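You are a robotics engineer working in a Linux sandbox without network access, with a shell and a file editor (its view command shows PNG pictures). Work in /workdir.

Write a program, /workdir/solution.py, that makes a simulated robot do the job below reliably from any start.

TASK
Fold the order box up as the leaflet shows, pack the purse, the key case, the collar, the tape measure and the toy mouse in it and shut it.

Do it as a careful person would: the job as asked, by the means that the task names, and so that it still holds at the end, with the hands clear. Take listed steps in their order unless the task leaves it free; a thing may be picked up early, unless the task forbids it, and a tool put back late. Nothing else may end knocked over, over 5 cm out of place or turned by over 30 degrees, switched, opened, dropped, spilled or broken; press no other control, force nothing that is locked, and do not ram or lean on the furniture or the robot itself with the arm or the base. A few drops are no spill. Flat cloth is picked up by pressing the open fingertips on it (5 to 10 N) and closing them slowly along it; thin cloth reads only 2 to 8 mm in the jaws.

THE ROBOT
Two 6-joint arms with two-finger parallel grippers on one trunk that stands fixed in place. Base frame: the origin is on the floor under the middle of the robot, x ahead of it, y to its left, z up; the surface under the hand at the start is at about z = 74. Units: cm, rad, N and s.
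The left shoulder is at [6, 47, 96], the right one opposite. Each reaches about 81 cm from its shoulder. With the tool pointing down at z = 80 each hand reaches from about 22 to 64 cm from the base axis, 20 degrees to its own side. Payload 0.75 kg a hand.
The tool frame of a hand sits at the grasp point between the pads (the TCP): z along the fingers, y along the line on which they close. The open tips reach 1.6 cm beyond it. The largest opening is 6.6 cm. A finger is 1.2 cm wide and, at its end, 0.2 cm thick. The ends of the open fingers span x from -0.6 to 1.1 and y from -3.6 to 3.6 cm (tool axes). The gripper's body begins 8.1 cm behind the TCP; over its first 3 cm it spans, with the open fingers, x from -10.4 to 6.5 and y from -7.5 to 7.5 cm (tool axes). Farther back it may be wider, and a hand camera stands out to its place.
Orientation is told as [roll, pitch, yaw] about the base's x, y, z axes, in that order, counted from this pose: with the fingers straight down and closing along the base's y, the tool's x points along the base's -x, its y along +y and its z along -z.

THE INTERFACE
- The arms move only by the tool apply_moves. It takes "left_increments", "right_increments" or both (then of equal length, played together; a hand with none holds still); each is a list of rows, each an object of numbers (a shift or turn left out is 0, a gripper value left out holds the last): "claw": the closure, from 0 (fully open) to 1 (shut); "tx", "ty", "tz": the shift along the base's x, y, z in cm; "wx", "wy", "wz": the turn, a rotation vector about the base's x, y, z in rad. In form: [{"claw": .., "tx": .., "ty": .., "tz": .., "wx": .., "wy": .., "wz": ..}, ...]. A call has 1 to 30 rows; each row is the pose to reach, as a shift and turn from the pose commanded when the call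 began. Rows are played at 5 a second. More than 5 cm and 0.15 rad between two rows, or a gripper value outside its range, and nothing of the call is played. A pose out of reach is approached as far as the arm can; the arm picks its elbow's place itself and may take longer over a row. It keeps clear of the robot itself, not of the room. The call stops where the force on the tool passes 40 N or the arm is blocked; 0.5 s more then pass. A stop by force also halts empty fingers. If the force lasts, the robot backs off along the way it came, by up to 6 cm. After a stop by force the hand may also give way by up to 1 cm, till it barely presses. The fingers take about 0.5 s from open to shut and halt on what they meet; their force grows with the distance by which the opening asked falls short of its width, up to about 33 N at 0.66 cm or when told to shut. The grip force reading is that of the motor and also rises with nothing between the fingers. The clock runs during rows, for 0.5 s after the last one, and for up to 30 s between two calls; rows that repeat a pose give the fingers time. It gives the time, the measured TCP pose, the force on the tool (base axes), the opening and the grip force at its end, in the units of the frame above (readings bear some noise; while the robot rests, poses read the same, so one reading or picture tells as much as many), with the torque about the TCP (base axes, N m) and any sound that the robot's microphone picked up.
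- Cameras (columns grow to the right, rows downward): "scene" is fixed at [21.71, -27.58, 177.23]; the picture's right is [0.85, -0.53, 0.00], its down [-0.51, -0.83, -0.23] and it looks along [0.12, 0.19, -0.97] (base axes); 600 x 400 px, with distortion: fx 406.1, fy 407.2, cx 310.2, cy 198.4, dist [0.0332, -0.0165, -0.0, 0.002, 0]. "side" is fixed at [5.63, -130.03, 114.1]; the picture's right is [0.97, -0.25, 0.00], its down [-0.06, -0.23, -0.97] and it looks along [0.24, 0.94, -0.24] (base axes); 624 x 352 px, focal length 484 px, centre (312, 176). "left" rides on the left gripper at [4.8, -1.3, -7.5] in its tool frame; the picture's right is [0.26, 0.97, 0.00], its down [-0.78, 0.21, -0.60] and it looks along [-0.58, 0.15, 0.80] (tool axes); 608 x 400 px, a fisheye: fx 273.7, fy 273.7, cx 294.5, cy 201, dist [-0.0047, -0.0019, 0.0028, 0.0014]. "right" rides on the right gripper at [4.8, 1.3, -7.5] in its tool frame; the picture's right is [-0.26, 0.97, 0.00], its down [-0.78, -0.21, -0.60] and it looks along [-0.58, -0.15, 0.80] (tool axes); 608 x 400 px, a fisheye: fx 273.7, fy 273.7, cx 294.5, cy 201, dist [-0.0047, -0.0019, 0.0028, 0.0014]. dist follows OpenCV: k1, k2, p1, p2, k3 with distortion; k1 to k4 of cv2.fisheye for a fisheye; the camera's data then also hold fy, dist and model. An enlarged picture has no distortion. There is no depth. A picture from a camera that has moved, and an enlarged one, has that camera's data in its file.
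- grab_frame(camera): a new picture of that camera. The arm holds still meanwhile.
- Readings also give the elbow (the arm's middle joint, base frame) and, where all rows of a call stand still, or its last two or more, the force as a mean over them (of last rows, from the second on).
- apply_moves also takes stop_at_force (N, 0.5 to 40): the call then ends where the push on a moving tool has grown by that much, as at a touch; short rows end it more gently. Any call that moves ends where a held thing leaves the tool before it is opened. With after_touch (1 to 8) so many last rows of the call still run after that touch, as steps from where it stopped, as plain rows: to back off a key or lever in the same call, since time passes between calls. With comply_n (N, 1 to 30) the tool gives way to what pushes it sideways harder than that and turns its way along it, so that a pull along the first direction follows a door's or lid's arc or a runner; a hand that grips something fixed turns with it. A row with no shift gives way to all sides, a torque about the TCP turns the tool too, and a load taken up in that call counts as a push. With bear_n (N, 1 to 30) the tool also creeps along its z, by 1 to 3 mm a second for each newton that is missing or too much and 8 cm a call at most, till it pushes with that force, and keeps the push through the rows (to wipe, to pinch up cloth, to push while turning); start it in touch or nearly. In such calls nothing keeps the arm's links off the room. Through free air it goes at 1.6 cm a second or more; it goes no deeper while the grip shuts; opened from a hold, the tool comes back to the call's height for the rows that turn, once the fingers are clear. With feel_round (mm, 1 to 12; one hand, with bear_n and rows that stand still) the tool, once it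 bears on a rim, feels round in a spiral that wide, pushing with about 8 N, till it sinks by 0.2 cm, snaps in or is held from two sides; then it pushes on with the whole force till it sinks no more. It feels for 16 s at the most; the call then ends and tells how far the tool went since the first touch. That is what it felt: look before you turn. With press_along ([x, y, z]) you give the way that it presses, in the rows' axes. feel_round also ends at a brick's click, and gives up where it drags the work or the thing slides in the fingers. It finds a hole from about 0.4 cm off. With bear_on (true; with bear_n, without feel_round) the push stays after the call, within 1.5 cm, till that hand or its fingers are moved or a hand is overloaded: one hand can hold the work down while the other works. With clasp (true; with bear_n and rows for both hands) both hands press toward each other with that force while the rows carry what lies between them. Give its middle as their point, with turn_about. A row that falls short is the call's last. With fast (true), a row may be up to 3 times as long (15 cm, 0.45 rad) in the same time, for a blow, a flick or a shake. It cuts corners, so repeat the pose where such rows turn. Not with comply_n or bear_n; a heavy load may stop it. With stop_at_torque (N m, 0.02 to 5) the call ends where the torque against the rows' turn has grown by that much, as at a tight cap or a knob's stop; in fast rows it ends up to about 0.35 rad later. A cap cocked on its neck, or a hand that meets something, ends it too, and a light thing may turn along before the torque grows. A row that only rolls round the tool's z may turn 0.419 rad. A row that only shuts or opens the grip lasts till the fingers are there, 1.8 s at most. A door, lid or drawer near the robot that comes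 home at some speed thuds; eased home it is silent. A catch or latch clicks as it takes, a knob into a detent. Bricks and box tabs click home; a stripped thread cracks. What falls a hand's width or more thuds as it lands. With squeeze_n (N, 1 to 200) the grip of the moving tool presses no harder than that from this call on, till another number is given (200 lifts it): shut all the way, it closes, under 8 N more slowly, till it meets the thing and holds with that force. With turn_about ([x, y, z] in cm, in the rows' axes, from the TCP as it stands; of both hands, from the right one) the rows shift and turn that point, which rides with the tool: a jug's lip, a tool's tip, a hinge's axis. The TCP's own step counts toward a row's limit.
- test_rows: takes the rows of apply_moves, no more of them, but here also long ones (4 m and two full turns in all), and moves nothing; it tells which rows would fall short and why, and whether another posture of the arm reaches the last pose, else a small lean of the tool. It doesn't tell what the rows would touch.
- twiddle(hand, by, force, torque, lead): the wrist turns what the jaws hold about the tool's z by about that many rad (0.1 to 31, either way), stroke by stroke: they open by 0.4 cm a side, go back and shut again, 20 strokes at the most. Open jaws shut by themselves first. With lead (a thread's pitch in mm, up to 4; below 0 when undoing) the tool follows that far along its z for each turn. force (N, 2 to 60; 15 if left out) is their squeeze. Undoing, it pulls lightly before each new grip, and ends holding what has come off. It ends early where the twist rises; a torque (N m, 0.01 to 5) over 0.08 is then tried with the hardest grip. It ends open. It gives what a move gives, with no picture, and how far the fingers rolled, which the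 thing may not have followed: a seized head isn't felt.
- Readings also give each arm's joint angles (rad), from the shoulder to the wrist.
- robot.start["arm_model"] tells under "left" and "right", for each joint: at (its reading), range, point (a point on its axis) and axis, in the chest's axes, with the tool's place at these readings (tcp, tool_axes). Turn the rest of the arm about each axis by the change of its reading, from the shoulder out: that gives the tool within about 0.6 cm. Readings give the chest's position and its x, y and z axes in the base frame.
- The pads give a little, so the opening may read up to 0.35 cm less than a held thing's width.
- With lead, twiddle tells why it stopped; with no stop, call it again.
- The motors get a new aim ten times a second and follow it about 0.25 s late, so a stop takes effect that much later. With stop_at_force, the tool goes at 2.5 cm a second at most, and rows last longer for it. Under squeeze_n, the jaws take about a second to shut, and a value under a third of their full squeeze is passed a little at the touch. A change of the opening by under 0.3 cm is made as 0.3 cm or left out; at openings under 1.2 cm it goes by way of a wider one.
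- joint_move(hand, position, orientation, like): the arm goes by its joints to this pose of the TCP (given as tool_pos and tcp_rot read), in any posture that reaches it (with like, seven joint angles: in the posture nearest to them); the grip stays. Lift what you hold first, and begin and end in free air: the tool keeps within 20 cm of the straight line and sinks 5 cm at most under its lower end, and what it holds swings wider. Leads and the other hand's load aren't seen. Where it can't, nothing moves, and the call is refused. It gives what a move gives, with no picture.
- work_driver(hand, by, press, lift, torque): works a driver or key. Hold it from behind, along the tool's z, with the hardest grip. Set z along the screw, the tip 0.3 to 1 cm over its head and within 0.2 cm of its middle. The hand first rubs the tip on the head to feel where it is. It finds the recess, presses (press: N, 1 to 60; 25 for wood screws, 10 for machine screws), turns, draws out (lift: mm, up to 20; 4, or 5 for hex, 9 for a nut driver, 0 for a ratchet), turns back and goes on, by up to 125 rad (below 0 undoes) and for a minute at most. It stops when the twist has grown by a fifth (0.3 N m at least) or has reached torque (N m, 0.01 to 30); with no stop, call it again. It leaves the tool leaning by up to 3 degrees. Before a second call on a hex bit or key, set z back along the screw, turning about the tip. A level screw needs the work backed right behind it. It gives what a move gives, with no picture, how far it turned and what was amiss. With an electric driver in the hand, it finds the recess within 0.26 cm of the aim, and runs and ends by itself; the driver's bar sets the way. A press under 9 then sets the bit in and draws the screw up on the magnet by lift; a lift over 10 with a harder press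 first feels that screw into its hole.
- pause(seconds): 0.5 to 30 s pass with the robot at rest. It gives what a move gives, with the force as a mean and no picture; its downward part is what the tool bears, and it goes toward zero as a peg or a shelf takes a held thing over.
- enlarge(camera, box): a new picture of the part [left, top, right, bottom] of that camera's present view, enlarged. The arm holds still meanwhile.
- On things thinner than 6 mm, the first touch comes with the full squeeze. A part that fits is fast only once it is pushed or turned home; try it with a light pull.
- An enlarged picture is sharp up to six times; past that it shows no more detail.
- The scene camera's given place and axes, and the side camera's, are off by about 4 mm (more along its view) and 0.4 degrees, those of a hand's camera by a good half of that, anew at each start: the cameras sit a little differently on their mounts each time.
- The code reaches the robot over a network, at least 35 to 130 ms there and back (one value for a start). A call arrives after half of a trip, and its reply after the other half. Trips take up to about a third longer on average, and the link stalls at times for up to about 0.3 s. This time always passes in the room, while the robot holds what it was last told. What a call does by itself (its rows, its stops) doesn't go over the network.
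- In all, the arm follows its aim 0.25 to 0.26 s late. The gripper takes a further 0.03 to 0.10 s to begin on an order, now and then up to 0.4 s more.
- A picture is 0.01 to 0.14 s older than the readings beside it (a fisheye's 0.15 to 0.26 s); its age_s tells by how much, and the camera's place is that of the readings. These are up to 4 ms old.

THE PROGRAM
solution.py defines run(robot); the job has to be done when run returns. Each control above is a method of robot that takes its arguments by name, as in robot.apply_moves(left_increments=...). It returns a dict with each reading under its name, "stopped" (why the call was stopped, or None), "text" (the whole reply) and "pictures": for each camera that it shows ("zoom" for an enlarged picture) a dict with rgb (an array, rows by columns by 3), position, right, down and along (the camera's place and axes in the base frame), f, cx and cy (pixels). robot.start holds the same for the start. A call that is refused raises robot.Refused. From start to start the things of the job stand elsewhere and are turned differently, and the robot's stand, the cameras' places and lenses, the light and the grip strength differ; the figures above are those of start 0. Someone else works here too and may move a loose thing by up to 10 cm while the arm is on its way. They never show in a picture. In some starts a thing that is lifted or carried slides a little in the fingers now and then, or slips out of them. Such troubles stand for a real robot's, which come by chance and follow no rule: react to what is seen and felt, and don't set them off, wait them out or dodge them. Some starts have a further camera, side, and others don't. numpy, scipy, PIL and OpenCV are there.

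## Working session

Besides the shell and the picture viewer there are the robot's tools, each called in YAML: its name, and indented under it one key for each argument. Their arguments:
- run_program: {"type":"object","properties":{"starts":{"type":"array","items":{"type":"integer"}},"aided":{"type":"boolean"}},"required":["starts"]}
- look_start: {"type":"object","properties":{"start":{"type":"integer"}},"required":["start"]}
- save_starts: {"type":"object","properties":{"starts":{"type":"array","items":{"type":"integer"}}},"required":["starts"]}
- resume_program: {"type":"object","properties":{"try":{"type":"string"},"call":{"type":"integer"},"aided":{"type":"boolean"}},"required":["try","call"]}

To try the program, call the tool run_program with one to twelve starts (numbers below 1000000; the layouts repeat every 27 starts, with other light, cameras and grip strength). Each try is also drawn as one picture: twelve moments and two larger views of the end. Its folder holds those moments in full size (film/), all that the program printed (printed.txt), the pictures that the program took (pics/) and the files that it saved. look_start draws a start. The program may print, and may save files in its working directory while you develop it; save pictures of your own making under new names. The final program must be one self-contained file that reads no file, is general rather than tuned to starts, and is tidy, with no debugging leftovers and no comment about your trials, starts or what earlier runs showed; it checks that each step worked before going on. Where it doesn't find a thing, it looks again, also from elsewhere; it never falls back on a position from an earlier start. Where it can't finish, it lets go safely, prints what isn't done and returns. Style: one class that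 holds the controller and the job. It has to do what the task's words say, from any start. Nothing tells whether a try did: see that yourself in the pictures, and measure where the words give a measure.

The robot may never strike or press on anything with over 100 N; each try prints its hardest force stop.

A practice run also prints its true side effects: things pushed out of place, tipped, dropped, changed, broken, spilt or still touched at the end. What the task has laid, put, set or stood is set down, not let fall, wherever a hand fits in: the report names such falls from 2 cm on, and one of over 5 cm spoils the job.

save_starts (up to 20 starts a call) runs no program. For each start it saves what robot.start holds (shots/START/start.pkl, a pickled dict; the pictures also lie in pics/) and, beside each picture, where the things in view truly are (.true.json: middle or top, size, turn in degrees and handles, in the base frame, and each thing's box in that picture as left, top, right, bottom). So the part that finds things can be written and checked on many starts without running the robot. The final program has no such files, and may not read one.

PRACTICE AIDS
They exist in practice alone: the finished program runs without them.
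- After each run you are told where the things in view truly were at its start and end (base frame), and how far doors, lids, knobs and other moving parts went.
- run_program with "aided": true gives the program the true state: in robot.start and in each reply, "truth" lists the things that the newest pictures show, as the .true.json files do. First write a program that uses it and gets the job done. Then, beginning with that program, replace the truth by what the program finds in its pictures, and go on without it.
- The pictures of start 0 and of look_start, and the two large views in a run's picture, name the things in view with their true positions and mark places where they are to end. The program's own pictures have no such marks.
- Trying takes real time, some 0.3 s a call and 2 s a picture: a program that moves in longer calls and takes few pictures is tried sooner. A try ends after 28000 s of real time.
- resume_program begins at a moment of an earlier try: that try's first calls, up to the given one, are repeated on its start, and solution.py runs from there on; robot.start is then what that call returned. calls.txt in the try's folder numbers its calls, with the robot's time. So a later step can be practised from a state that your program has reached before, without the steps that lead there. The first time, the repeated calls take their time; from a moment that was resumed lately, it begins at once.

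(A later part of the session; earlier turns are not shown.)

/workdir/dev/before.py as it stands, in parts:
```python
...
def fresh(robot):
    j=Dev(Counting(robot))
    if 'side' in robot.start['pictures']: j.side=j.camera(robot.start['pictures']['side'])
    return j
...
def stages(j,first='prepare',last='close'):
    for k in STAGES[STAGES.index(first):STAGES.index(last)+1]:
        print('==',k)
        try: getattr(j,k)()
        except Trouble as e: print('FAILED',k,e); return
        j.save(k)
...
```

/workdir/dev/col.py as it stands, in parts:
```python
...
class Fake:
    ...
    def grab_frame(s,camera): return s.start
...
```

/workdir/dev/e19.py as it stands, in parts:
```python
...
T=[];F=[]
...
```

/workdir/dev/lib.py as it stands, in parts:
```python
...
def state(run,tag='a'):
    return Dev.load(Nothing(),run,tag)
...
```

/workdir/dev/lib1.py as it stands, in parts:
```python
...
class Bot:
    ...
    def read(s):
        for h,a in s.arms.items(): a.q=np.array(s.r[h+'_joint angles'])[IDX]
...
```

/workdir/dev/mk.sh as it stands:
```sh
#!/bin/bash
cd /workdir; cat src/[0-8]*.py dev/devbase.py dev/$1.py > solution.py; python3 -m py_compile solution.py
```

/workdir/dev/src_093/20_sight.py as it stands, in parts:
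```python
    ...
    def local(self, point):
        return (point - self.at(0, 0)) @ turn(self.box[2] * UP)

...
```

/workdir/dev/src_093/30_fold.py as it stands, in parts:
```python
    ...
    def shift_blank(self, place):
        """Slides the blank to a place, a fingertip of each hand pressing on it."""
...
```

View /workdir/runs/093_start89/film.png

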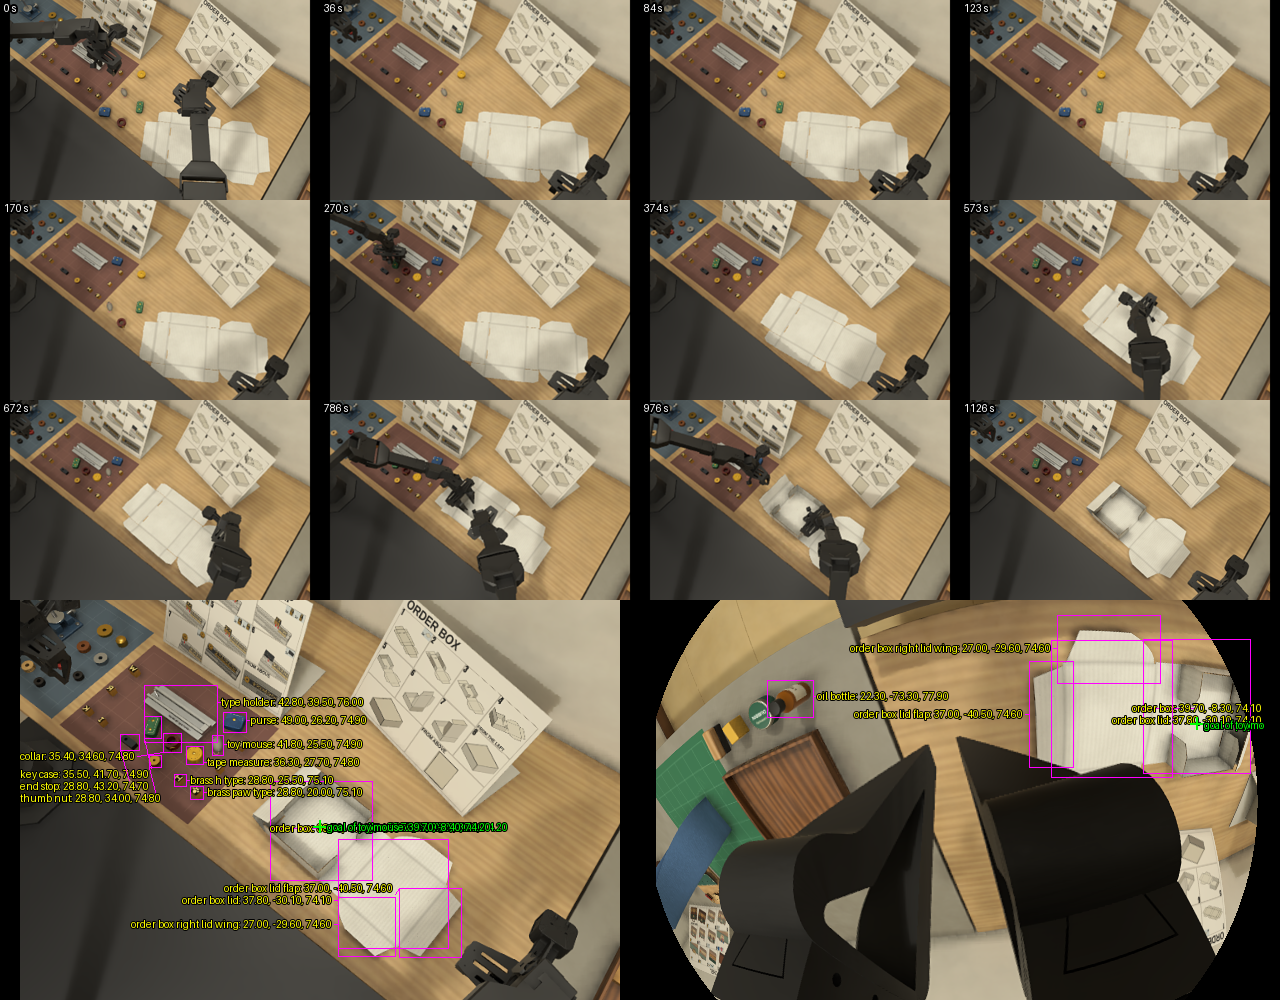

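```bash
cd /workdir; python3 dev/mont.py runs/093_start89 3 0.72 484_left.png 486_zoom.png 509_left.png 511_zoom.png 522_zoom.png 565_zoom.png 2>&1 | tail -1 || true; python3 dev/mont.py runs/093_start89 3 0.72 'pics/484_left.png' 'pics/486_zoom.png' 'pics/509_left.png' 'pics/511_zoom.png' 'pics/522_zoom.png' 'pics/565_zoom.png'
```

```text
ValueError: need at least one array to concatenate
runs/093_start89 6
```

View /workdir/dev/v.png

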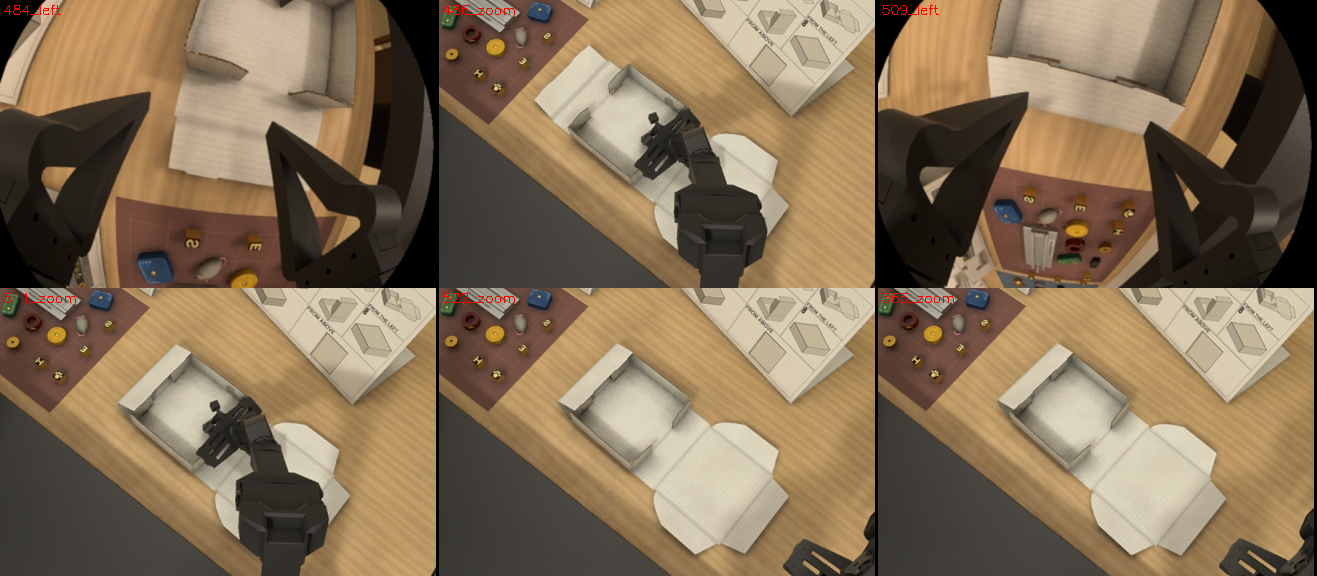

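```bash
cd /workdir; cp solution.py dev/final_093.py; cat > dev/x8.py <<'EOF'
import contextlib
def run(robot):
    with open('log.txt','w',buffering=1) as f, contextlib.redirect_stdout(f):
        j=fresh(robot); j.cheat=0
        stages(j,last='turn_ears')
        j.verbose=1; j.only=('front','top','inner')
        stages(j,'lock_front','lock_front')
EOF
dev/mk.sh x8; grep -h "JUDGE.*front wall\|clicks" runs/091_*/log.txt | head -40
```

```text
JUDGE 13 front wall est [90, 88, 92] true [89.5, 87.9, 91.4]
  clicks 2
JUDGE 14 front wall est [90, 88, 92] true [89.5, 87.3, 91.9]
  clicks 2
JUDGE 14 front wall est [90, 88, 92] true [89.5, 88.2, 91.0]
  clicks 2
JUDGE 15 front wall est [90, 88, 92] true [89.5, 87.3, 91.9]
  clicks 2
JUDGE 16 front wall est [90, 88, 92] true [89.5, 88.2, 91.0]
  clicks 2
JUDGE 16 front wall est [90, 88, 92] true [89.5, 88.4, 90.8]
  clicks 2
JUDGE 13 front wall est [90, 88, 92] true [89.5, 88.0, 91.2]
  clicks 2
JUDGE 14 front wall est [90, 88, 92] true [89.5, 87.6, 91.6]
  clicks 2
JUDGE 13 front wall est [90, 88, 92] true [89.5, 88.1, 91.1]
  clicks 2
JUDGE 13 front wall est [90, 88, 92] true [89.5, 87.9, 91.3]
  clicks 2
```

run_program:
  starts: [89,90]
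  aided: true

```text
start 89: the program ran to its end; ended at 939 s after 432 calls; force stops 0; side effects: order box is still touched; picture: runs/094_start89/film.png
truly, at the start (base frame, cm): order box middle [35.6, -26.8, 74.1], turned -149.0 degrees; purse middle [24.8, 12.1, 74.9], turned 122.0 degrees; order box inside top [35.6, -26.9, 74.2], turned -149.0 degrees; key case middle [36.4, 0.9, 74.9], turned 31.0 degrees; collar middle [25.7, 2.5, 74.8], turned -122.0 degrees; tape measure middle [50.7, 11.5, 74.8], turned 25.0 degrees; toy mouse middle [38.0, 12.0, 74.9], turned 65.0 degrees; order box left side middle [45.7, -20.8, 74.1], turned to -0.0 degrees (shut 90.0, open 0.0); order box left front ear middle [40.0, -11.2, 74.1], turned to -0.0 degrees (shut 90.0, open 0.0); order box front wall middle [29.9, -17.2, 74.1], turned to -0.0 degrees (shut 90.0, open 0.0); order box left back ear middle [51.4, -30.3, 74.1], turned to 0.0 degrees (shut 90.0, open 0.0); order box back wall middle [41.3, -36.4, 74.1], turned to -0.0 degrees (shut 90.0, open 0.0); order box wall top middle [28.4, -14.7, 74.1], turned to -0.0 degrees (shut 90.0, open 0.0); order box inner wall middle [26.9, -12.2, 74.1], turned to -0.0 degrees (shut 90.0, open 0.0); order box right side middle [25.4, -32.9, 74.1], turned to -0.0 degrees (shut 90.0, open 0.0); brass e type middle [36.8, 20.0, 75.1], turned -90.0 degrees
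truly, at the end (base frame, cm): order box middle [39.9, -8.4, 74.1], turned 179.0 degrees; purse middle [41.8, 25.6, 74.9], turned 130.0 degrees; order box inside top [39.9, -8.5, 74.2], turned 179.0 degrees; key case middle [34.8, 39.1, 74.9], turned 30.0 degrees; collar middle [33.8, 24.7, 74.8], turned -172.0 degrees; tape measure middle [50.2, 26.8, 74.8], turned 15.0 degrees; toy mouse middle [35.0, 30.2, 74.9], turned 73.0 degrees; order box back wall middle [39.8, -19.6, 74.1], turned to 0.1 degrees (shut 90.0, open 0.0); order box right back ear middle [33.6, -16.6, 76.8], turned to 89.5 degrees (shut 90.0, open 0.0); order box left back ear middle [46.1, -16.8, 76.8], turned to 87.5 degrees (shut 90.0, open 0.0); order box right side middle [30.8, -8.3, 76.8], turned to 89.9 degrees (shut 90.0, open 0.0); order box left side middle [49.0, -8.5, 76.8], turned to 90.0 degrees (shut 90.0, open 0.0); order box inner wall middle [40.0, -0.4, 76.9], turned to 91.6 degrees (shut 90.0, open 0.0); order box front wall middle [40.0, 0.1, 76.8], turned to 89.5 degrees (shut 90.0, open 0.0); order box wall top middle [40.0, -0.1, 79.5], turned to 87.6 degrees (shut 90.0, open 0.0); order box right front ear middle [33.8, -0.1, 76.8], turned to 89.6 degrees (shut 90.0, open 0.0)
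truly, parts that move: order box left side turns from 90 (shut) to 0 (open) degrees: -0 at the start, -0 to 151.6 on the way, 90 at the end; order box left front ear turns from 90 (shut) to 0 (open) degrees: -0 at the start, -34.4 to 154.2 on the way, 90 at the end; order box front wall turns from 90 (shut) to 0 (open) degrees: -0 at the start, -0.2 to 90.5 on the way, 89.5 at the end; order box left back ear turns from 90 (shut) to 0 (open) degrees: 0 at the start, -34.3 to 154 on the way, 87.5 at the end; order box back wall turns from 90 (shut) to 0 (open) degrees: -0 at the start, -0.1 to 1.1 on the way, 0.1 at the end; order box wall top turns from 90 (shut) to 0 (open) degrees: -0 at the start, -0.1 to 100.3 on the way, 87.6 at the end; order box inner wall turns from 90 (shut) to 0 (open) degrees: -0 at the start, -0.2 to 106 on the way, 91.6 at the end; order box right side turns from 90 (shut) to 0 (open) degrees: -0 at the start, -0 to 147.9 on the way, 89.9 at the end

start 90: the program ran to its end; ended at 1193 s after 561 calls; force stops 0; side effects: order box is still touched; picture: runs/094_start90/film.png
truly, at the start (base frame, cm): order box middle [32.7, -17.2, 74.1], turned 160.0 degrees; purse middle [41.8, 8.5, 74.9], turned -178.0 degrees; order box inside top [32.7, -17.3, 74.2], turned 160.0 degrees; key case middle [43.4, 18.1, 74.9], turned 5.0 degrees; collar middle [25.2, 20.1, 74.8], turned -68.0 degrees; tape measure middle [57.0, 13.1, 74.8], turned -50.0 degrees; toy mouse middle [56.8, 0.8, 74.9], turned -140.0 degrees; brass e type middle [36.8, 30.0, 75.1], turned -90.0 degrees; brass s type middle [44.8, 30.0, 75.1], turned -90.0 degrees; brass paw type middle [28.8, 30.0, 75.1], turned -90.0 degrees; order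 box front wall middle [36.5, -6.6, 74.1], turned to -0.0 degrees (shut 90.0, open 0.0); order box wall top middle [37.5, -3.9, 74.1], turned to -0.0 degrees (shut 90.0, open 0.0); order box right side middle [21.6, -13.1, 74.1], turned to -0.0 degrees (shut 90.0, open 0.0); brass h type middle [28.8, 35.5, 75.1], turned -90.0 degrees; order box left side middle [43.8, -21.2, 74.1], turned to -0.0 degrees (shut 90.0, open 0.0); order box right front ear middle [25.5, -2.7, 74.1], turned to -0.0 degrees (shut 90.0, open 0.0)
truly, at the end (base frame, cm): order box middle [41.0, -7.2, 74.1], turned -179.0 degrees; purse middle [51.2, 20.3, 74.9], turned -169.0 degrees; order box inside top [41.0, -7.4, 74.2], turned -179.0 degrees; key case middle [43.4, 18.1, 74.9], turned 5.0 degrees; collar middle [25.2, 20.1, 74.8], turned -68.0 degrees; tape measure middle [57.0, 13.1, 74.8], turned -50.0 degrees; toy mouse middle [40.9, 25.1, 74.9], turned -148.0 degrees; order box back wall middle [41.1, -18.4, 74.1], turned to 0.2 degrees (shut 90.0, open 0.0); order box left back ear middle [47.4, -15.5, 76.9], turned to 86.7 degrees (shut 90.0, open 0.0); order box right back ear middle [34.7, -15.7, 76.9], turned to 86.3 degrees (shut 90.0, open 0.0); order box left side middle [50.2, -7.1, 76.8], turned to 87.0 degrees (shut 90.0, open 0.0); order box right side middle [31.7, -7.4, 76.8], turned to 86.5 degrees (shut 90.0, open 0.0); order box left front ear middle [47.2, 1.1, 76.9], turned to 88.4 degrees (shut 90.0, open 0.0); order box right front ear middle [34.5, 1.0, 77.0], turned to 88.6 degrees (shut 90.0, open 0.0); order box front wall middle [40.8, 3.9, 74.1], turned to -0.0 degrees (shut 90.0, open 0.0); order box lid middle [41.2, -29.2, 74.1], turned to -0.1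 degrees (shut 90.0, open 0.0)
truly, parts that move: order box front wall turns from 90 (shut) to 0 (open) degrees: -0 at the start, -0.1 to 0.3 on the way, -0 at the end; order box wall top turns from 90 (shut) to 0 (open) degrees: -0 at the start, -0.3 to 0.5 on the way, 0.1 at the end; order box right side turns from 90 (shut) to 0 (open) degrees: -0 at the start, -0 to 151 on the way, 86.5 at the end; order box left side turns from 90 (shut) to 0 (open) degrees: -0 at the start, -0 to 150.3 on the way, 87 at the end; order box right front ear turns from 90 (shut) to 0 (open) degrees: -0 at the start, -31.7 to 155.7 on the way, 88.6 at the end; order box lid flap turns from 90 (shut) to 0 (open) degrees: 0 at the start, 0 to 36.9 on the way, 14.4 at the end; order box left lid wing turns from 90 (shut) to 0 (open) degrees: 0 at the start, 0 to 19.4 on the way, 13.2 at the end; order box lid turns from 90 (shut) to 0 (open) degrees: -0 at the start, -0.2 to 0.1 on the way, -0.1 at the end
```

```bash
cd /workdir; sed -n '/== turn_ears/,$p' runs/094_start89/log.txt | cut -c1-200; echo ------; sed -n '/== start_creases/,$p' runs/094_start90/log.txt | grep -v SAVED | cut -c1-170; cat runs/094_start90/printed.txt
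```

```text
== turn_ears
look 371 t788 [40.6  -8.3  -0.21] err [ 0.85 -0.21] -0.2 q223/228 FBE88/88
JUDGE 10 far back ear est [88] true [87.7]
SAVED j10 call 371 t 788.1
look 380 t815 [40.59 -8.29 -0.2 ] err [ 0.84 -0.21] -0.2 q236/242 NBE90/88
JUDGE 11 near back ear est [90] true [89.7]
SAVED j11 call 380 t 815.3
look 394 t857 [40.56 -8.3  -0.43] err [ 0.81 -0.21] -0.4 q192/212 NFE88/88
JUDGE 12 near front ear est [88] true [88.3]
SAVED j12 call 394 t 856.9
look 403 t884 [40.49 -8.33 -0.3 ] err [ 0.84 -0.14] -0.3 q199/220 FFE87/88
JUDGE 13 far front ear est [88] true [87.5]
SAVED j13 call 403 t 884.5
SAVED turn_ears call 403 t 884.5
== lock_front
  up [39.8, -8.3, 74.1] 0 0 LFE90 RFE88? WT7 FW90 IW23 
  free [39.8, -8.3, 74.1] 0 0 LFE88 RFE88? FW47 IW15 
  low [39.8, -8.3, 74.1] 0 0 LFE90 RFE90 WT100 FW90 IW62 
   l tip [-0.21  6.21  0.44] err [-0.21  0.01 -0.06] F [ 1.8 -4.1 12.4] w 2.31 0.4
NOTE 415 ['stopped in row 12 (left hand): the held thing left the tool; the commanded pose is now the measured one']
  pinched [39.9, -8.3, 74.2] 0 1 LFE90 RFE90 WT74 FW90 IW106 
 l tip [-0.11  8.25  0.93] err [-0.11  0.05  0.03] F [ 3.5 -7.  -6. ] w 0.53 20.8
  wiped [39.8, -8.3, 74.1] 0 0 LFE90 RFE90 WT87 FW90 IW94 
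 l tip [-0.14  8.31  0.5 ] err [-0.01  0.04  0.  ] F [ 4.1 -5.4 10.2] w 0.59 6.2
NOTE 427 ['heard: click, click']
  seated [39.9, -8.4, 74.1] -1 0 LFE90 RFE90 WT88 FW90 IW92 
look 432 t939 [40.56 -8.49 -0.57] err [ 0.81 -0.2 ] 0.4 q228/228 IW92/92 WT88/88 FW90/88 FFE90?/83
JUDGE 14 front wall est [90, 88, 92] true [89.5, 87.6, 91.6]
SAVED j14 call 432 t 939.1
  clicks 2
SAVED lock_front call 432 t 939.1
------
== start_creases
look 116 t220 [ 28.76 -15.63 -13.81] err [-0.76 -0.86] 0.2 q218/218
look 125 t239 [ 28.97 -15.34 -13.63] err [-0.75 -0.87] 0.4 q218/219
look 134 t259 [ 28.84 -15.57 -13.5 ] err [-0.78 -0.9 ] 0.5 q219/219
look 143 t278 [ 29.1  -15.17 -13.35] err [-0.82 -0.9 ] -0.4 q219/219
look 152 t298 [ 28.87 -15.69 -13.06] err [-0.85 -0.92] -0.1 q219/219
look 161 t317 [ 29.39 -15.26 -13.22] err [-0.83 -0.89] -0.2 q221/221
look 170 t336 [ 29.18 -15.41 -12.76] err [-0.74 -0.94] 0.2 q220/220
look 179 t356 [ 29.19 -15.5  -12.46] err [-0.83 -0.93] 0.5 q221/221
look 188 t375 [ 29.65 -15.34 -12.49] err [-0.77 -0.86] 0.5 q225/225
Trying again, as the box does not slide to its place.
look 190 t375 [ 29.64 -15.36 -12.46] err [-0.78 -0.89] 0.5 q224/225 IW0?/13
JUDGE 1 inner wall est [8] true [None]
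look 197 t397 [ 43.18 -13.33  -6.9 ] err [-0.74 -0.96] 0.1 q338/338
look 204 t414 [ 44.54 -12.86  -2.57] err [-0.78 -0.88] 0.4 q348/348
  crack 10 [-0.13  1.5  22.73  6.12  5.75  6.15  6.15  5.51  5.2   5.1   4.96] g 0.0 F 30.0 [ 0.4  0.4  0.4 -0.7]
look 226 t456 [ 45.05 -12.81  -2.3 ] err [-0.77 -0.94] -0.3 q348/348 NW1?/5
JUDGE 2 near wall est [1] true [1.0]
look 233 t473 [ 45.18 -13.07   0.08] err [-0.74 -0.9 ] 0.1 q348/348
  crack 8 [-0.08  1.5  22.55  6.15  5.81  6.26  6.22  5.85  5.61  5.58  5.47] g 6.5 F 30.0 [ 0.4  0.4  0.1 -0.7]
look 255 t515 [ 45.45 -13.09   0.26] err [-0.77 -0.92] 0.3 q347/347 NW15?/15
JUDGE 3 near wall est [13] true [14.7]
  crack 10 [-0.15  1.8  22.82  5.58  5.34  5.85  5.81  5.13  5.13  5.07  4.96] g 9.2 F 31.0 [ 0.4  0.1 -0.6]
look 276 t557 [ 46.03 -13.04   0.18] err [-0.79 -0.97] 0.2 q348/348 NWg15/14
JUDGE 4 near wing est [14] true [15.0]
look 283 t574 [ 40.78 -13.06   1.4 ] err [-0.74 -0.89] 0.4 q348/348
  crack 10 [ 0.02  0.9  23.56  6.22  6.19  6.6   6.56  6.19  6.15  6.09  5.34] g 5.4 F 17.0 [ 0.1  0.1  0.1  0.1  0.1 -0.5]
look 307 t619 [ 39.42 -13.25   0.9 ] err [-0.8  -0.97] -0.1 q347/347 FW12?/12
JUDGE 5 far wall est [13] true [12.4]
  crack 10 [-0.08  1.2  26.9   5.68  5.64  6.09  6.05  5.64  5.61  5.54  4.32] g 0.0 F 8.0 [ 0.1  0.1  0.1  0.1 -0.6]
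look 330 t663 [ 38.68 -13.13  -0.11] err [-0.74 -0.96] -0.1 q347/347 FWg13?/12
JUDGE 6 far wing est [15] true [13.2]
look 337 t679 [40.79 -8.3   0.17] err [-0.83 -0.93] 0.2 q345/345
  crack 10 [-0.18  1.5  22.    5.68  5.24  5.64  5.64  5.37  5.24  5.17  4.96] g 7.9 F 27.0 [ 0.5  0.5  0.4 -0.6]
look 359 t720 [41.04 -7.97  0.5 ] err [-0.78 -0.9 ] 0.5 q346/346 F14/13
JUDGE 7 flap est [16] true [14.5]
== raise_sides
  tip angle 149 r 4.1 push 5.0
look 371 t765 [41.04 -7.83  1.11] err [-0.88 -0.96] 0.1 q425/435 NW90/86 NFE-15/0 NBE-15/0
JUDGE 8 near wall est [93] true [90.1]
  tip angle 145 r 4.2 push 6.0
look 380 t804 [40.85 -7.85  0.69] err [-0.87 -0.88] 0.7 q381/401 FW90/90 FFE-13/-0 FBE-13?/0
JUDGE 9 far wall est [89] true [89.5]
== turn_ears
look 389 t831 [40.91 -7.85  0.52] err [-0.81 -0.88] 0.5 q242/251 FW87/88 FBE87/88
JUDGE 10 far back ear est [88] true [87.1]
look 398 t858 [40.92 -7.76  1.04] err [-0.9  -0.89] 0.0 q371/408 NBE87/88
JUDGE 11 near back ear est [88] true [86.7]
look 412 t900 [40.92 -7.62  0.61] err [-0.8  -0.94] -0.4 q231/247 NW87/93 NFE89/88
JUDGE 12 near front ear est [90] true [88.9]
look 421 t928 [40.82 -7.6   1.06] err [-0.8  -0.93] 0.1 q227/260 FFE89/88
JUDGE 13 far front ear est [88] true [88.7]
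== lock_front
  up [40.9, -7.2, 74.1] 1 0 RFE89 LFE89 
  free [40.9, -7.2, 74.1] 1 0 RFE89? LFE89 
  low [40.9, -7.2, 74.1] 1 0 RFE89 LFE89 
   l tip [-0.37  6.32  0.19] err [-0.37  0.12 -0.31] F [-10.6  15.9  14.9] w 2.31 0.4
  pinched [40.9, -7.2, 74.1] 1 0 RFE89 LFE89 
 l tip [0.04 8.26 0.85] err [ 0.04  0.06 -0.05] F [ 11.8 -19.3  -6.4] w 0.0 25.2
  wiped [40.9, -7.2, 74.1] 1 0 RFE89 LFE89 
 l tip [-0.02  8.45  0.24] err [-0.07  0.23 -0.22] F [ 3.9 -7.1 19.9] w 0.0 25.4
NOTE 439 ["left hand out of reach, approached as far as the arm can: row 1 (row 1: the arm can't take that pose from this posture; short by 0.0 cm and 0.07 rad)"]
  seated [40.9, -7.2, 74.1] 1 0 RFE89 LFE89 
look 449 t981 [40.89 -7.6   0.88] err [-0.73 -0.92] -0.1 q258/283 WT0?/88 FW-0/90
JUDGE 14 front wall est [0, 0, 11] true [-0.0, 0.2, None]
  clicks 0
  up [40.9, -7.2, 74.1] 1 0 RFE89 LFE89 
  free [40.9, -7.2, 74.1] 1 0 RFE89? LFE89 
  low [40.9, -7.2, 74.1] 1 0 RFE89 LFE89 
   l tip [-0.35  6.47  0.18] err [-0.35  0.27 -0.32] F [-5.2  6.9 14.2] w 2.52 0.1
  pinched [40.9, -7.2, 74.1] 1 0 RFE89 LFE89 
 l tip [0.14 8.28 0.85] err [ 0.14  0.08 -0.05] F [ 11.2 -19.3  -5.2] w 0.0 23.5
  wiped [40.9, -7.2, 74.1] 1 0 RFE89 LFE89 
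 l tip [0.06 8.47 0.25] err [-0.06  0.15 -0.2 ] F [  4.2 -11.5  21.6] w 0.0 24.0
NOTE 467 ["left hand out of reach, approached as far as the arm can: row 1 (row 1: the arm can't take that pose from this posture; short by 0.0 cm and 0.07 rad)"]
  seated [40.9, -7.2, 74.1] 1 0 RFE89 LFE89 
look 477 t1034 [40.84 -7.61  0.98] err [-0.78 -0.94] -0.0 q169/175
JUDGE 15 front wall est [0, 0, 11] true [-0.0, 0.2, None]
  clicks 0
  up [40.9, -7.2, 74.1] 1 0 RFE89 LFE89 
  free [40.9, -7.2, 74.1] 1 0 RFE89 LFE89? 
  low [40.9, -7.2, 74.1] 1 0 RFE89 LFE89 
   l tip [-0.2   6.48  0.26] err [-0.2   0.28 -0.24] F [ 4.6 -8.8 14.9] w 2.48 0.0
  pinched [40.9, -7.2, 74.1] 1 0 RFE89 LFE89 
 l tip [0.2  8.39 0.98] err [0.2  0.19 0.08] F [ 11.3 -17.2  -6.1] w 0.0 25.5
  wiped [40.9, -7.2, 74.1] 1 0 RFE89 LFE89 
 l tip [0.03 8.57 0.2 ] err [-0.19  0.22 -0.38] F [-0.8 -0.4 18.1] w 0.0 25.8
NOTE 495 ["left hand out of reach, approached as far as the arm can: row 1 (row 1: the arm can't take that pose from this posture; short by 0.0 cm and 0.07 rad)"]
  seated [40.9, -7.2, 74.1] 1 0 RFE89 LFE89 
look 505 t1087 [40.85 -7.63  0.95] err [-0.77 -0.96] -0.0 q169/177
JUDGE 16 front wall est [0, 0, 11] true [-0.0, 0.1, None]
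  clicks 0
  up [40.9, -7.2, 74.1] 1 0 RFE89 LFE88 
  free [40.9, -7.2, 74.1] 1 0 RFE89? LFE88 
  low [40.9, -7.2, 74.1] 1 0 RFE89 LFE88 
   l tip [-0.37  6.42  0.22] err [-0.37  0.22 -0.28] F [-1.3  1.6 14.3] w 2.52 0.0
  pinched [40.9, -7.2, 74.1] 1 0 RFE89 LFE88 
 l tip [0.11 8.3  0.86] err [ 0.11  0.1  -0.04] F [ 11.4 -18.4  -5.1] w 0.0 22.2
  wiped [40.9, -7.2, 74.1] 1 0 RFE89 LFE88 
 l tip [0.04 8.6  0.19] err [-0.05  0.27 -0.24] F [-0.8 -2.3 20.8] w 0.0 22.6
NOTE 523 ["left hand out of reach, approached as far as the arm can: row 1 (row 1: the arm can't take that pose from this posture; short by 0.0 cm and 0.052 rad)"]
  seated [40.9, -7.2, 74.1] 1 0 RFE89 LFE88 
look 533 t1140 [40.87 -7.63  0.91] err [-0.75 -0.96] -0.1 q169/174
JUDGE 17 front wall est [0, 0, 11] true [-0.0, 0.1, None]
  clicks 0
  up [40.9, -7.2, 74.1] 1 0 RFE89 LFE88 
  free [40.9, -7.2, 74.1] 1 0 RFE89? LFE88 
  low [40.9, -7.2, 74.1] 1 0 RFE89 LFE88 
   l tip [-0.28  6.33  0.21] err [-0.28  0.13 -0.29] F [ 5.  -9.  15.2] w 2.24 0.0
  pinched [40.9, -7.2, 74.1] 1 0 RFE89 LFE88 
 l tip [0.15 8.37 0.92] err [0.15 0.17 0.02] F [ 11.2 -18.3  -6. ] w 0.0 25.8
  wiped [40.9, -7.2, 74.1] 1 0 RFE89 LFE88 
 l tip [-0.    8.56  0.27] err [-0.17  0.21 -0.31] F [ 3.2 -8.8 20.7] w 0.0 25.5
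NOTE 551 ["left hand out of reach, approached as far as the arm can: row 1 (row 1: the arm can't take that pose from this posture; short by 0.0 cm and 0.07 rad)"]
  seated [41.0, -7.2, 74.1] 1 0 RFE89 LFE88 
look 561 t1193 [40.87 -7.63  0.88] err [-0.85 -0.96] -0.1 q171/177
JUDGE 18 front wall est [0, 0, 11] true [-0.0, 0.1, None]
  clicks 0
FAILED lock_front the front wall does not lock
```

```bash
cd /workdir; ls runs/093_start89/pics/000*png; cat > solution.py <<'EOF'
import numpy as np
def run(robot):
    r=robot.grab_frame(camera='scene'); T={t['name']:t for t in r['truth']}
    p=r['pictures']['scene']; d=(np.array([40,2,77.])-p['position'])@np.array([p['right'],p['down'],p['along']]).T
    m=np.array([p['cx'],p['cy']])+p['f']*d[:2]/d[2]
    robot.enlarge(camera='scene',box=[int(m[0]-90),int(m[1]-60),int(m[0]+90),int(m[1]+60)])
    for c in ('left','right'): T.update({t['name']:t for t in robot.grab_frame(camera=c)['truth']})
    print({k[10:]:(v.get('now'),v['centre'],v.get('yaw')) for k,v in T.items() if k=='order box' or any(w in k for w in('front','wall top','inner'))})
    print({k:robot.start[k] for k in ('left_tool_pos','left_tcp_rot','left_grip_width','left_ft_force')})
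EOF
cat > dev/e35.py <<'EOF'
exec(open('/workdir/dev/lib.py').read())
j=state('094_start90','clear_room')
def leans(place):
    got=[]; L=j.leaning; j.leaning=lambda h,p,l:(got.append((h,(l,j.local(p).round(1),p.round(1)))),L(h,p,l))[1]
    class Stop(Exception): pass
    def stop(*a,**k): raise Stop
    j.flight=stop
    try: j.shift_blank(place+(place-j.box)*[0,0,.35])
    except Stop: pass
    del j.leaning; return dict(got)
first=np.array([36.7,-15.3,np.radians(7)])
print(j.box,leans(first)); j.box=np.array([28.8,-15.6,-.24]); print(leans(first))
EOF
python3 dev/e35.py; ls runs/094_start90/pics/*.png | sed 's/.*\///' | awk -F_ '$1>100 && $1<175' | tr '\n' ' '; grep -A4 "== start_creases" runs/090_start9/log.txt runs/091_start36/log.txt | cut -c1-120
```

```text
runs/093_start89/pics/000_left.png
runs/093_start89/pics/000_right.png
runs/093_start89/pics/000_scene.png
runs/093_start89/pics/000_side.png
[ 32.23 -17.66  -0.34] {'left': (25, array([-0. , 16.5,  0. ]), array([37.8, -2.1, 74.1])), 'right': (5, array([  5.8, -18. ,   0. ]), array([ 31.7, -36.6,  74.1]))}
{'left': (25, array([-0. , 16.5,  0. ]), array([32.7,  0.4, 74.1])), 'right': (5, array([  6., -18.,   0.]), array([ 30.3, -34.5,  74.1]))}
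102_right.png 116_zoom.png 118_left.png 131_zoom.png 132_zoom.png 141_zoom.png 142_scene.png 143_zoom.png 151_zoom.png 152_scene.png 153_zoom.png 161_zoom.png 162_scene.png 163_zoom.png 171_zoom.png 172_scene.png 173_zoom.png runs/090_start9/log.txt:== start_creases
runs/090_start9/log.txt-look 104 t200 [ 29.21 -15.79 -12.86] err [-1.38  0.63] 0.1 q222/222
runs/090_start9/log.txt-look 113 t219 [ 31.75 -15.63  -5.28] err [-1.35  0.59] -0.3 q261/261
runs/090_start9/log.txt-look 120 t238 [ 34.08 -15.51  -1.12] err [-1.42  0.61] -0.1 q348/348
runs/090_start9/log.txt-look 127 t255 [ 34.9  -15.68   3.31] err [-1.39  0.55] 0.3 q348/348
--
runs/091_start36/log.txt:== start_creases
runs/091_start36/log.txt-look 115 t221 [ 35.85 -15.7    5.42] err [0.22 0.19] -0.6 q343/343
runs/091_start36/log.txt-  crack 10 [-0.    0.9  24.4   6.1   6.07  6.47  6.47  6.07  6.07  5.74  5.29] g 6.6 F 13.0 [ 0
runs/091_start36/log.txt-look 139 t266 [ 35.94 -16.66   5.89] err [0.21 0.22] -0.1 q339/339 IW12?/12
runs/091_start36/log.txt-JUDGE 1 inner wall est [14] true [12.5]
```

resume_program:
  try: "093_start89"
  call: 438
  aided: true

```text
start 89: the program ran to its end; ended at 976 s after 4 calls; force stops 0; side effects: order box is still touched; picture: runs/095_start89/film.png
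truly, at the start (base frame, cm): order box middle [35.6, -26.8, 74.1], turned -149.0 degrees; purse middle [24.8, 12.1, 74.9], turned 122.0 degrees; order box inside top [35.6, -26.9, 74.2], turned -149.0 degrees; key case middle [36.4, 0.9, 74.9], turned 31.0 degrees; collar middle [25.7, 2.5, 74.8], turned -122.0 degrees; tape measure middle [50.7, 11.5, 74.8], turned 25.0 degrees; toy mouse middle [38.0, 12.0, 74.9], turned 65.0 degrees; order box left side middle [45.7, -20.8, 74.1], turned to -0.0 degrees (shut 90.0, open 0.0); order box left front ear middle [40.0, -11.2, 74.1], turned to -0.0 degrees (shut 90.0, open 0.0); order box front wall middle [29.9, -17.2, 74.1], turned to -0.0 degrees (shut 90.0, open 0.0); order box left back ear middle [51.4, -30.3, 74.1], turned to 0.0 degrees (shut 90.0, open 0.0); order box back wall middle [41.3, -36.4, 74.1], turned to -0.0 degrees (shut 90.0, open 0.0); order box wall top middle [28.4, -14.7, 74.1], turned to -0.0 degrees (shut 90.0, open 0.0); order box inner wall middle [26.9, -12.2, 74.1], turned to -0.0 degrees (shut 90.0, open 0.0); order box right side middle [25.4, -32.9, 74.1], turned to -0.0 degrees (shut 90.0, open 0.0); brass e type middle [36.8, 20.0, 75.1], turned -90.0 degrees
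truly, at the end (base frame, cm): order box middle [39.2, -7.7, 74.1], turned 178.0 degrees; purse middle [49.0, 26.2, 74.9], turned 110.0 degrees; order box inside top [39.2, -7.8, 74.2], turned 178.0 degrees; key case middle [35.5, 41.7, 74.9], turned 29.0 degrees; collar middle [35.4, 34.6, 74.8], turned -131.0 degrees; tape measure middle [36.3, 27.7, 74.8], turned 15.0 degrees; toy mouse middle [41.8, 25.5, 74.9], turned 52.0 degrees; order box back wall middle [38.8, -18.8, 74.1], turned to 0.1 degrees (shut 90.0, open 0.0); order box inner wall middle [39.8, 6.2, 80.5], turned to 23.7 degrees (shut 90.0, open 0.0); order box right back ear middle [32.6, -15.7, 76.9], turned to 88.0 degrees (shut 90.0, open 0.0); order box left back ear middle [45.3, -16.2, 76.9], turned to 87.9 degrees (shut 90.0, open 0.0); order box wall top middle [39.8, 5.0, 77.9], turned to 1.4 degrees (shut 90.0, open 0.0); order box right side middle [30.0, -7.3, 76.8], turned to 87.7 degrees (shut 90.0, open 0.0); order box left side middle [48.5, -8.0, 76.8], turned to 87.0 degrees (shut 90.0, open 0.0); brass e type middle [36.8, 20.0, 75.1], turned -90.0 degrees; brass s type middle [44.8, 20.0, 75.1], turned -90.0 degrees
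truly, parts that move: order box left side turns from 90 (shut) to 0 (open) degrees: -0 at the start, -0 to 151.3 on the way, 87 at the end; order box left front ear turns from 90 (shut) to 0 (open) degrees: -0 at the start, -32.8 to 152.6 on the way, 87.2 at the end; order box front wall turns from 90 (shut) to 0 (open) degrees: -0 at the start, -0.2 to 81.7 on the way, 42.3 at the end; order box left back ear turns from 90 (shut) to 0 (open) degrees: 0 at the start, -32.7 to 154.7 on the way, 87.9 at the end; order box back wall turns from 90 (shut) to 0 (open) degrees: -0 at the start, -0.2 to 0.2 on the way, 0.1 at the end; order box wall top turns from 90 (shut) to 0 (open) degrees: -0 at the start, -0.2 to 11.3 on the way, 1.4 at the end; order box inner wall turns from 90 (shut) to 0 (open) degrees: -0 at the start, -0.3 to 49.9 on the way, 23.7 at the end; order box right side turns from 90 (shut) to 0 (open) degrees: -0 at the start, -0 to 148.7 on the way, 87.7 at the end
{'': (None, [39.2, -7.7, 74.1], 178.0), 'inner wall': (23.7, [39.8, 6.2, 80.5], None), 'wall top': (1.4, [39.8, 5.0, 77.9], None)}
{'left_tool_pos': [40.27, 13.04, 82.51], 'left_tcp_rot': [-0.183, -0.229, 0.014], 'left_grip_width': 5.35, 'left_ft_force': [9.1, -8.9, -4.8]}
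```

```bash
cd /workdir; cat > solution.py <<'EOF'
import numpy as np
def run(robot):
    T={}
    for c,h in (('scene',60),('side',45)):
        r=robot.grab_frame(camera=c); T.update({t['name']:t for t in r['truth']})
        p=r['pictures'][c]; d=(np.array([40,2,77.])-p['position'])@np.array([p['right'],p['down'],p['along']]).T
        m=np.array([p['cx'],p['cy']])+p['f']*d[:2]/d[2]
        T.update({t['name']:t for t in robot.enlarge(camera=c,box=[int(m[0]-1.5*h),int(m[1]-h),int(m[0]+1.5*h),int(m[1]+h)])['truth']})
    for c in ('left','right'): T.update({t['name']:t for t in robot.grab_frame(camera=c)['truth']})
    print({k[10:]:(v.get('now'),v['centre'],v.get('tilt')) for k,v in T.items() if k=='order box' or any(w in k for w in('front','wall top','inner','side'))})
    print({k:robot.start[k] for k in ('left_tool_pos','left_tcp_rot','left_grip_width','left_ft_force')})
EOF
python3 dev/mont.py runs/094_start90 3 0.72 pics/132_zoom.png pics/142_scene.png pics/143_zoom.png
```

```text
runs/094_start90 3
```

View /workdir/dev/v.png

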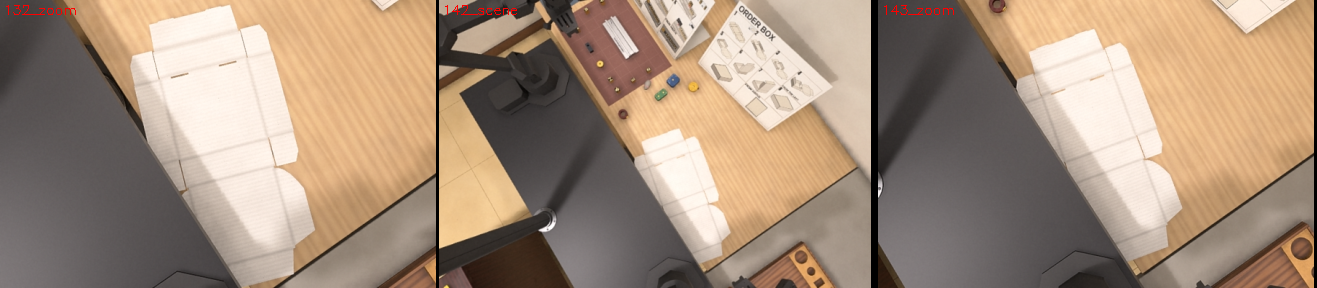

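resume_program:
  try: "093_start89"
  call: 435
  aided: true

```text
start 89: the program crashed; ended at 970 s after 6 calls; force stops 0; side effects: order box is still touched; order box inner is still touched; picture: runs/096_start89/film.png
truly, at the start (base frame, cm): order box middle [35.6, -26.8, 74.1], turned -149.0 degrees; purse middle [24.8, 12.1, 74.9], turned 122.0 degrees; order box inside top [35.6, -26.9, 74.2], turned -149.0 degrees; key case middle [36.4, 0.9, 74.9], turned 31.0 degrees; collar middle [25.7, 2.5, 74.8], turned -122.0 degrees; tape measure middle [50.7, 11.5, 74.8], turned 25.0 degrees; toy mouse middle [38.0, 12.0, 74.9], turned 65.0 degrees; order box left side middle [45.7, -20.8, 74.1], turned to -0.0 degrees (shut 90.0, open 0.0); order box left front ear middle [40.0, -11.2, 74.1], turned to -0.0 degrees (shut 90.0, open 0.0); order box front wall middle [29.9, -17.2, 74.1], turned to -0.0 degrees (shut 90.0, open 0.0); order box left back ear middle [51.4, -30.3, 74.1], turned to 0.0 degrees (shut 90.0, open 0.0); order box back wall middle [41.3, -36.4, 74.1], turned to -0.0 degrees (shut 90.0, open 0.0); order box wall top middle [28.4, -14.7, 74.1], turned to -0.0 degrees (shut 90.0, open 0.0); order box inner wall middle [26.9, -12.2, 74.1], turned to -0.0 degrees (shut 90.0, open 0.0); order box right side middle [25.4, -32.9, 74.1], turned to -0.0 degrees (shut 90.0, open 0.0); brass e type middle [36.8, 20.0, 75.1], turned -90.0 degrees
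truly, at the end (base frame, cm): order box middle [39.2, -7.7, 74.1], turned 178.0 degrees; purse middle [49.0, 26.2, 74.9], turned 110.0 degrees; order box inside top [39.2, -7.8, 74.2], turned 178.0 degrees; key case middle [35.5, 41.7, 74.9], turned 29.0 degrees; collar middle [35.4, 34.6, 74.8], turned -131.0 degrees; tape measure middle [36.3, 27.7, 74.8], turned 15.0 degrees; toy mouse middle [41.8, 25.5, 74.9], turned 52.0 degrees; order box inner wall middle [39.6, -0.1, 81.9], turned to 40.4 degrees (shut 90.0, open 0.0); order box back wall middle [38.8, -18.8, 74.1], turned to 0.1 degrees (shut 90.0, open 0.0); order box right back ear middle [32.6, -15.7, 76.9], turned to 88.0 degrees (shut 90.0, open 0.0); order box left back ear middle [45.3, -16.2, 76.9], turned to 87.9 degrees (shut 90.0, open 0.0); order box wall top middle [39.6, 1.6, 79.7], turned to 8.5 degrees (shut 90.0, open 0.0); order box right side middle [30.0, -7.3, 76.8], turned to 87.7 degrees (shut 90.0, open 0.0); order box front wall middle [39.6, 1.2, 76.8], turned to 81.5 degrees (shut 90.0, open 0.0); order box left side middle [48.5, -8.0, 76.8], turned to 87.0 degrees (shut 90.0, open 0.0); order box left front ear middle [45.9, 0.4, 76.9], turned to 88.8 degrees (shut 90.0, open 0.0)
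truly, parts that move: order box left side turns from 90 (shut) to 0 (open) degrees: -0 at the start, -0 to 151.3 on the way, 87 at the end; order box left front ear turns from 90 (shut) to 0 (open) degrees: -0 at the start, -32.8 to 152.6 on the way, 88.8 at the end; order box front wall turns from 90 (shut) to 0 (open) degrees: -0 at the start, -0.2 to 81.5 on the way, 81.5 at the end; order box left back ear turns from 90 (shut) to 0 (open) degrees: 0 at the start, -32.7 to 154.7 on the way, 87.9 at the end; order box back wall turns from 90 (shut) to 0 (open) degrees: -0 at the start, -0.2 to 0.2 on the way, 0.1 at the end; order box wall top turns from 90 (shut) to 0 (open) degrees: -0 at the start, -0.2 to 11.3 on the way, 8.5 at the end; order box inner wall turns from 90 (shut) to 0 (open) degrees: -0 at the start, -0.3 to 49.9 on the way, 40.4 at the end; order box right side turns from 90 (shut) to 0 (open) degrees: -0 at the start, -0 to 148.7 on the way, 87.7 at the end
Traceback (most recent call last):
  File "solution.py", line 10, in run
    print({k[10:]:(v.get('now'),v['centre'],v.get('tilt')) for k,v in T.items() if k=='order box' or any(w in k for w in('front','wall top','inner','side'))})
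                                ~^^^^^^^^^^
KeyError: 'centre'
```

```bash
cd /workdir; ls runs/096_start89/pics/*.png | sed 's/.*\///' | tr '\n' ' '; python3 dev/mont.py runs/096_start89 2 1.05 1 3 4 5
```

```text
491_scene.png 492_zoom.png 493_side.png 494_zoom.png 495_left.png 496_right.png runs/096_start89 4
```

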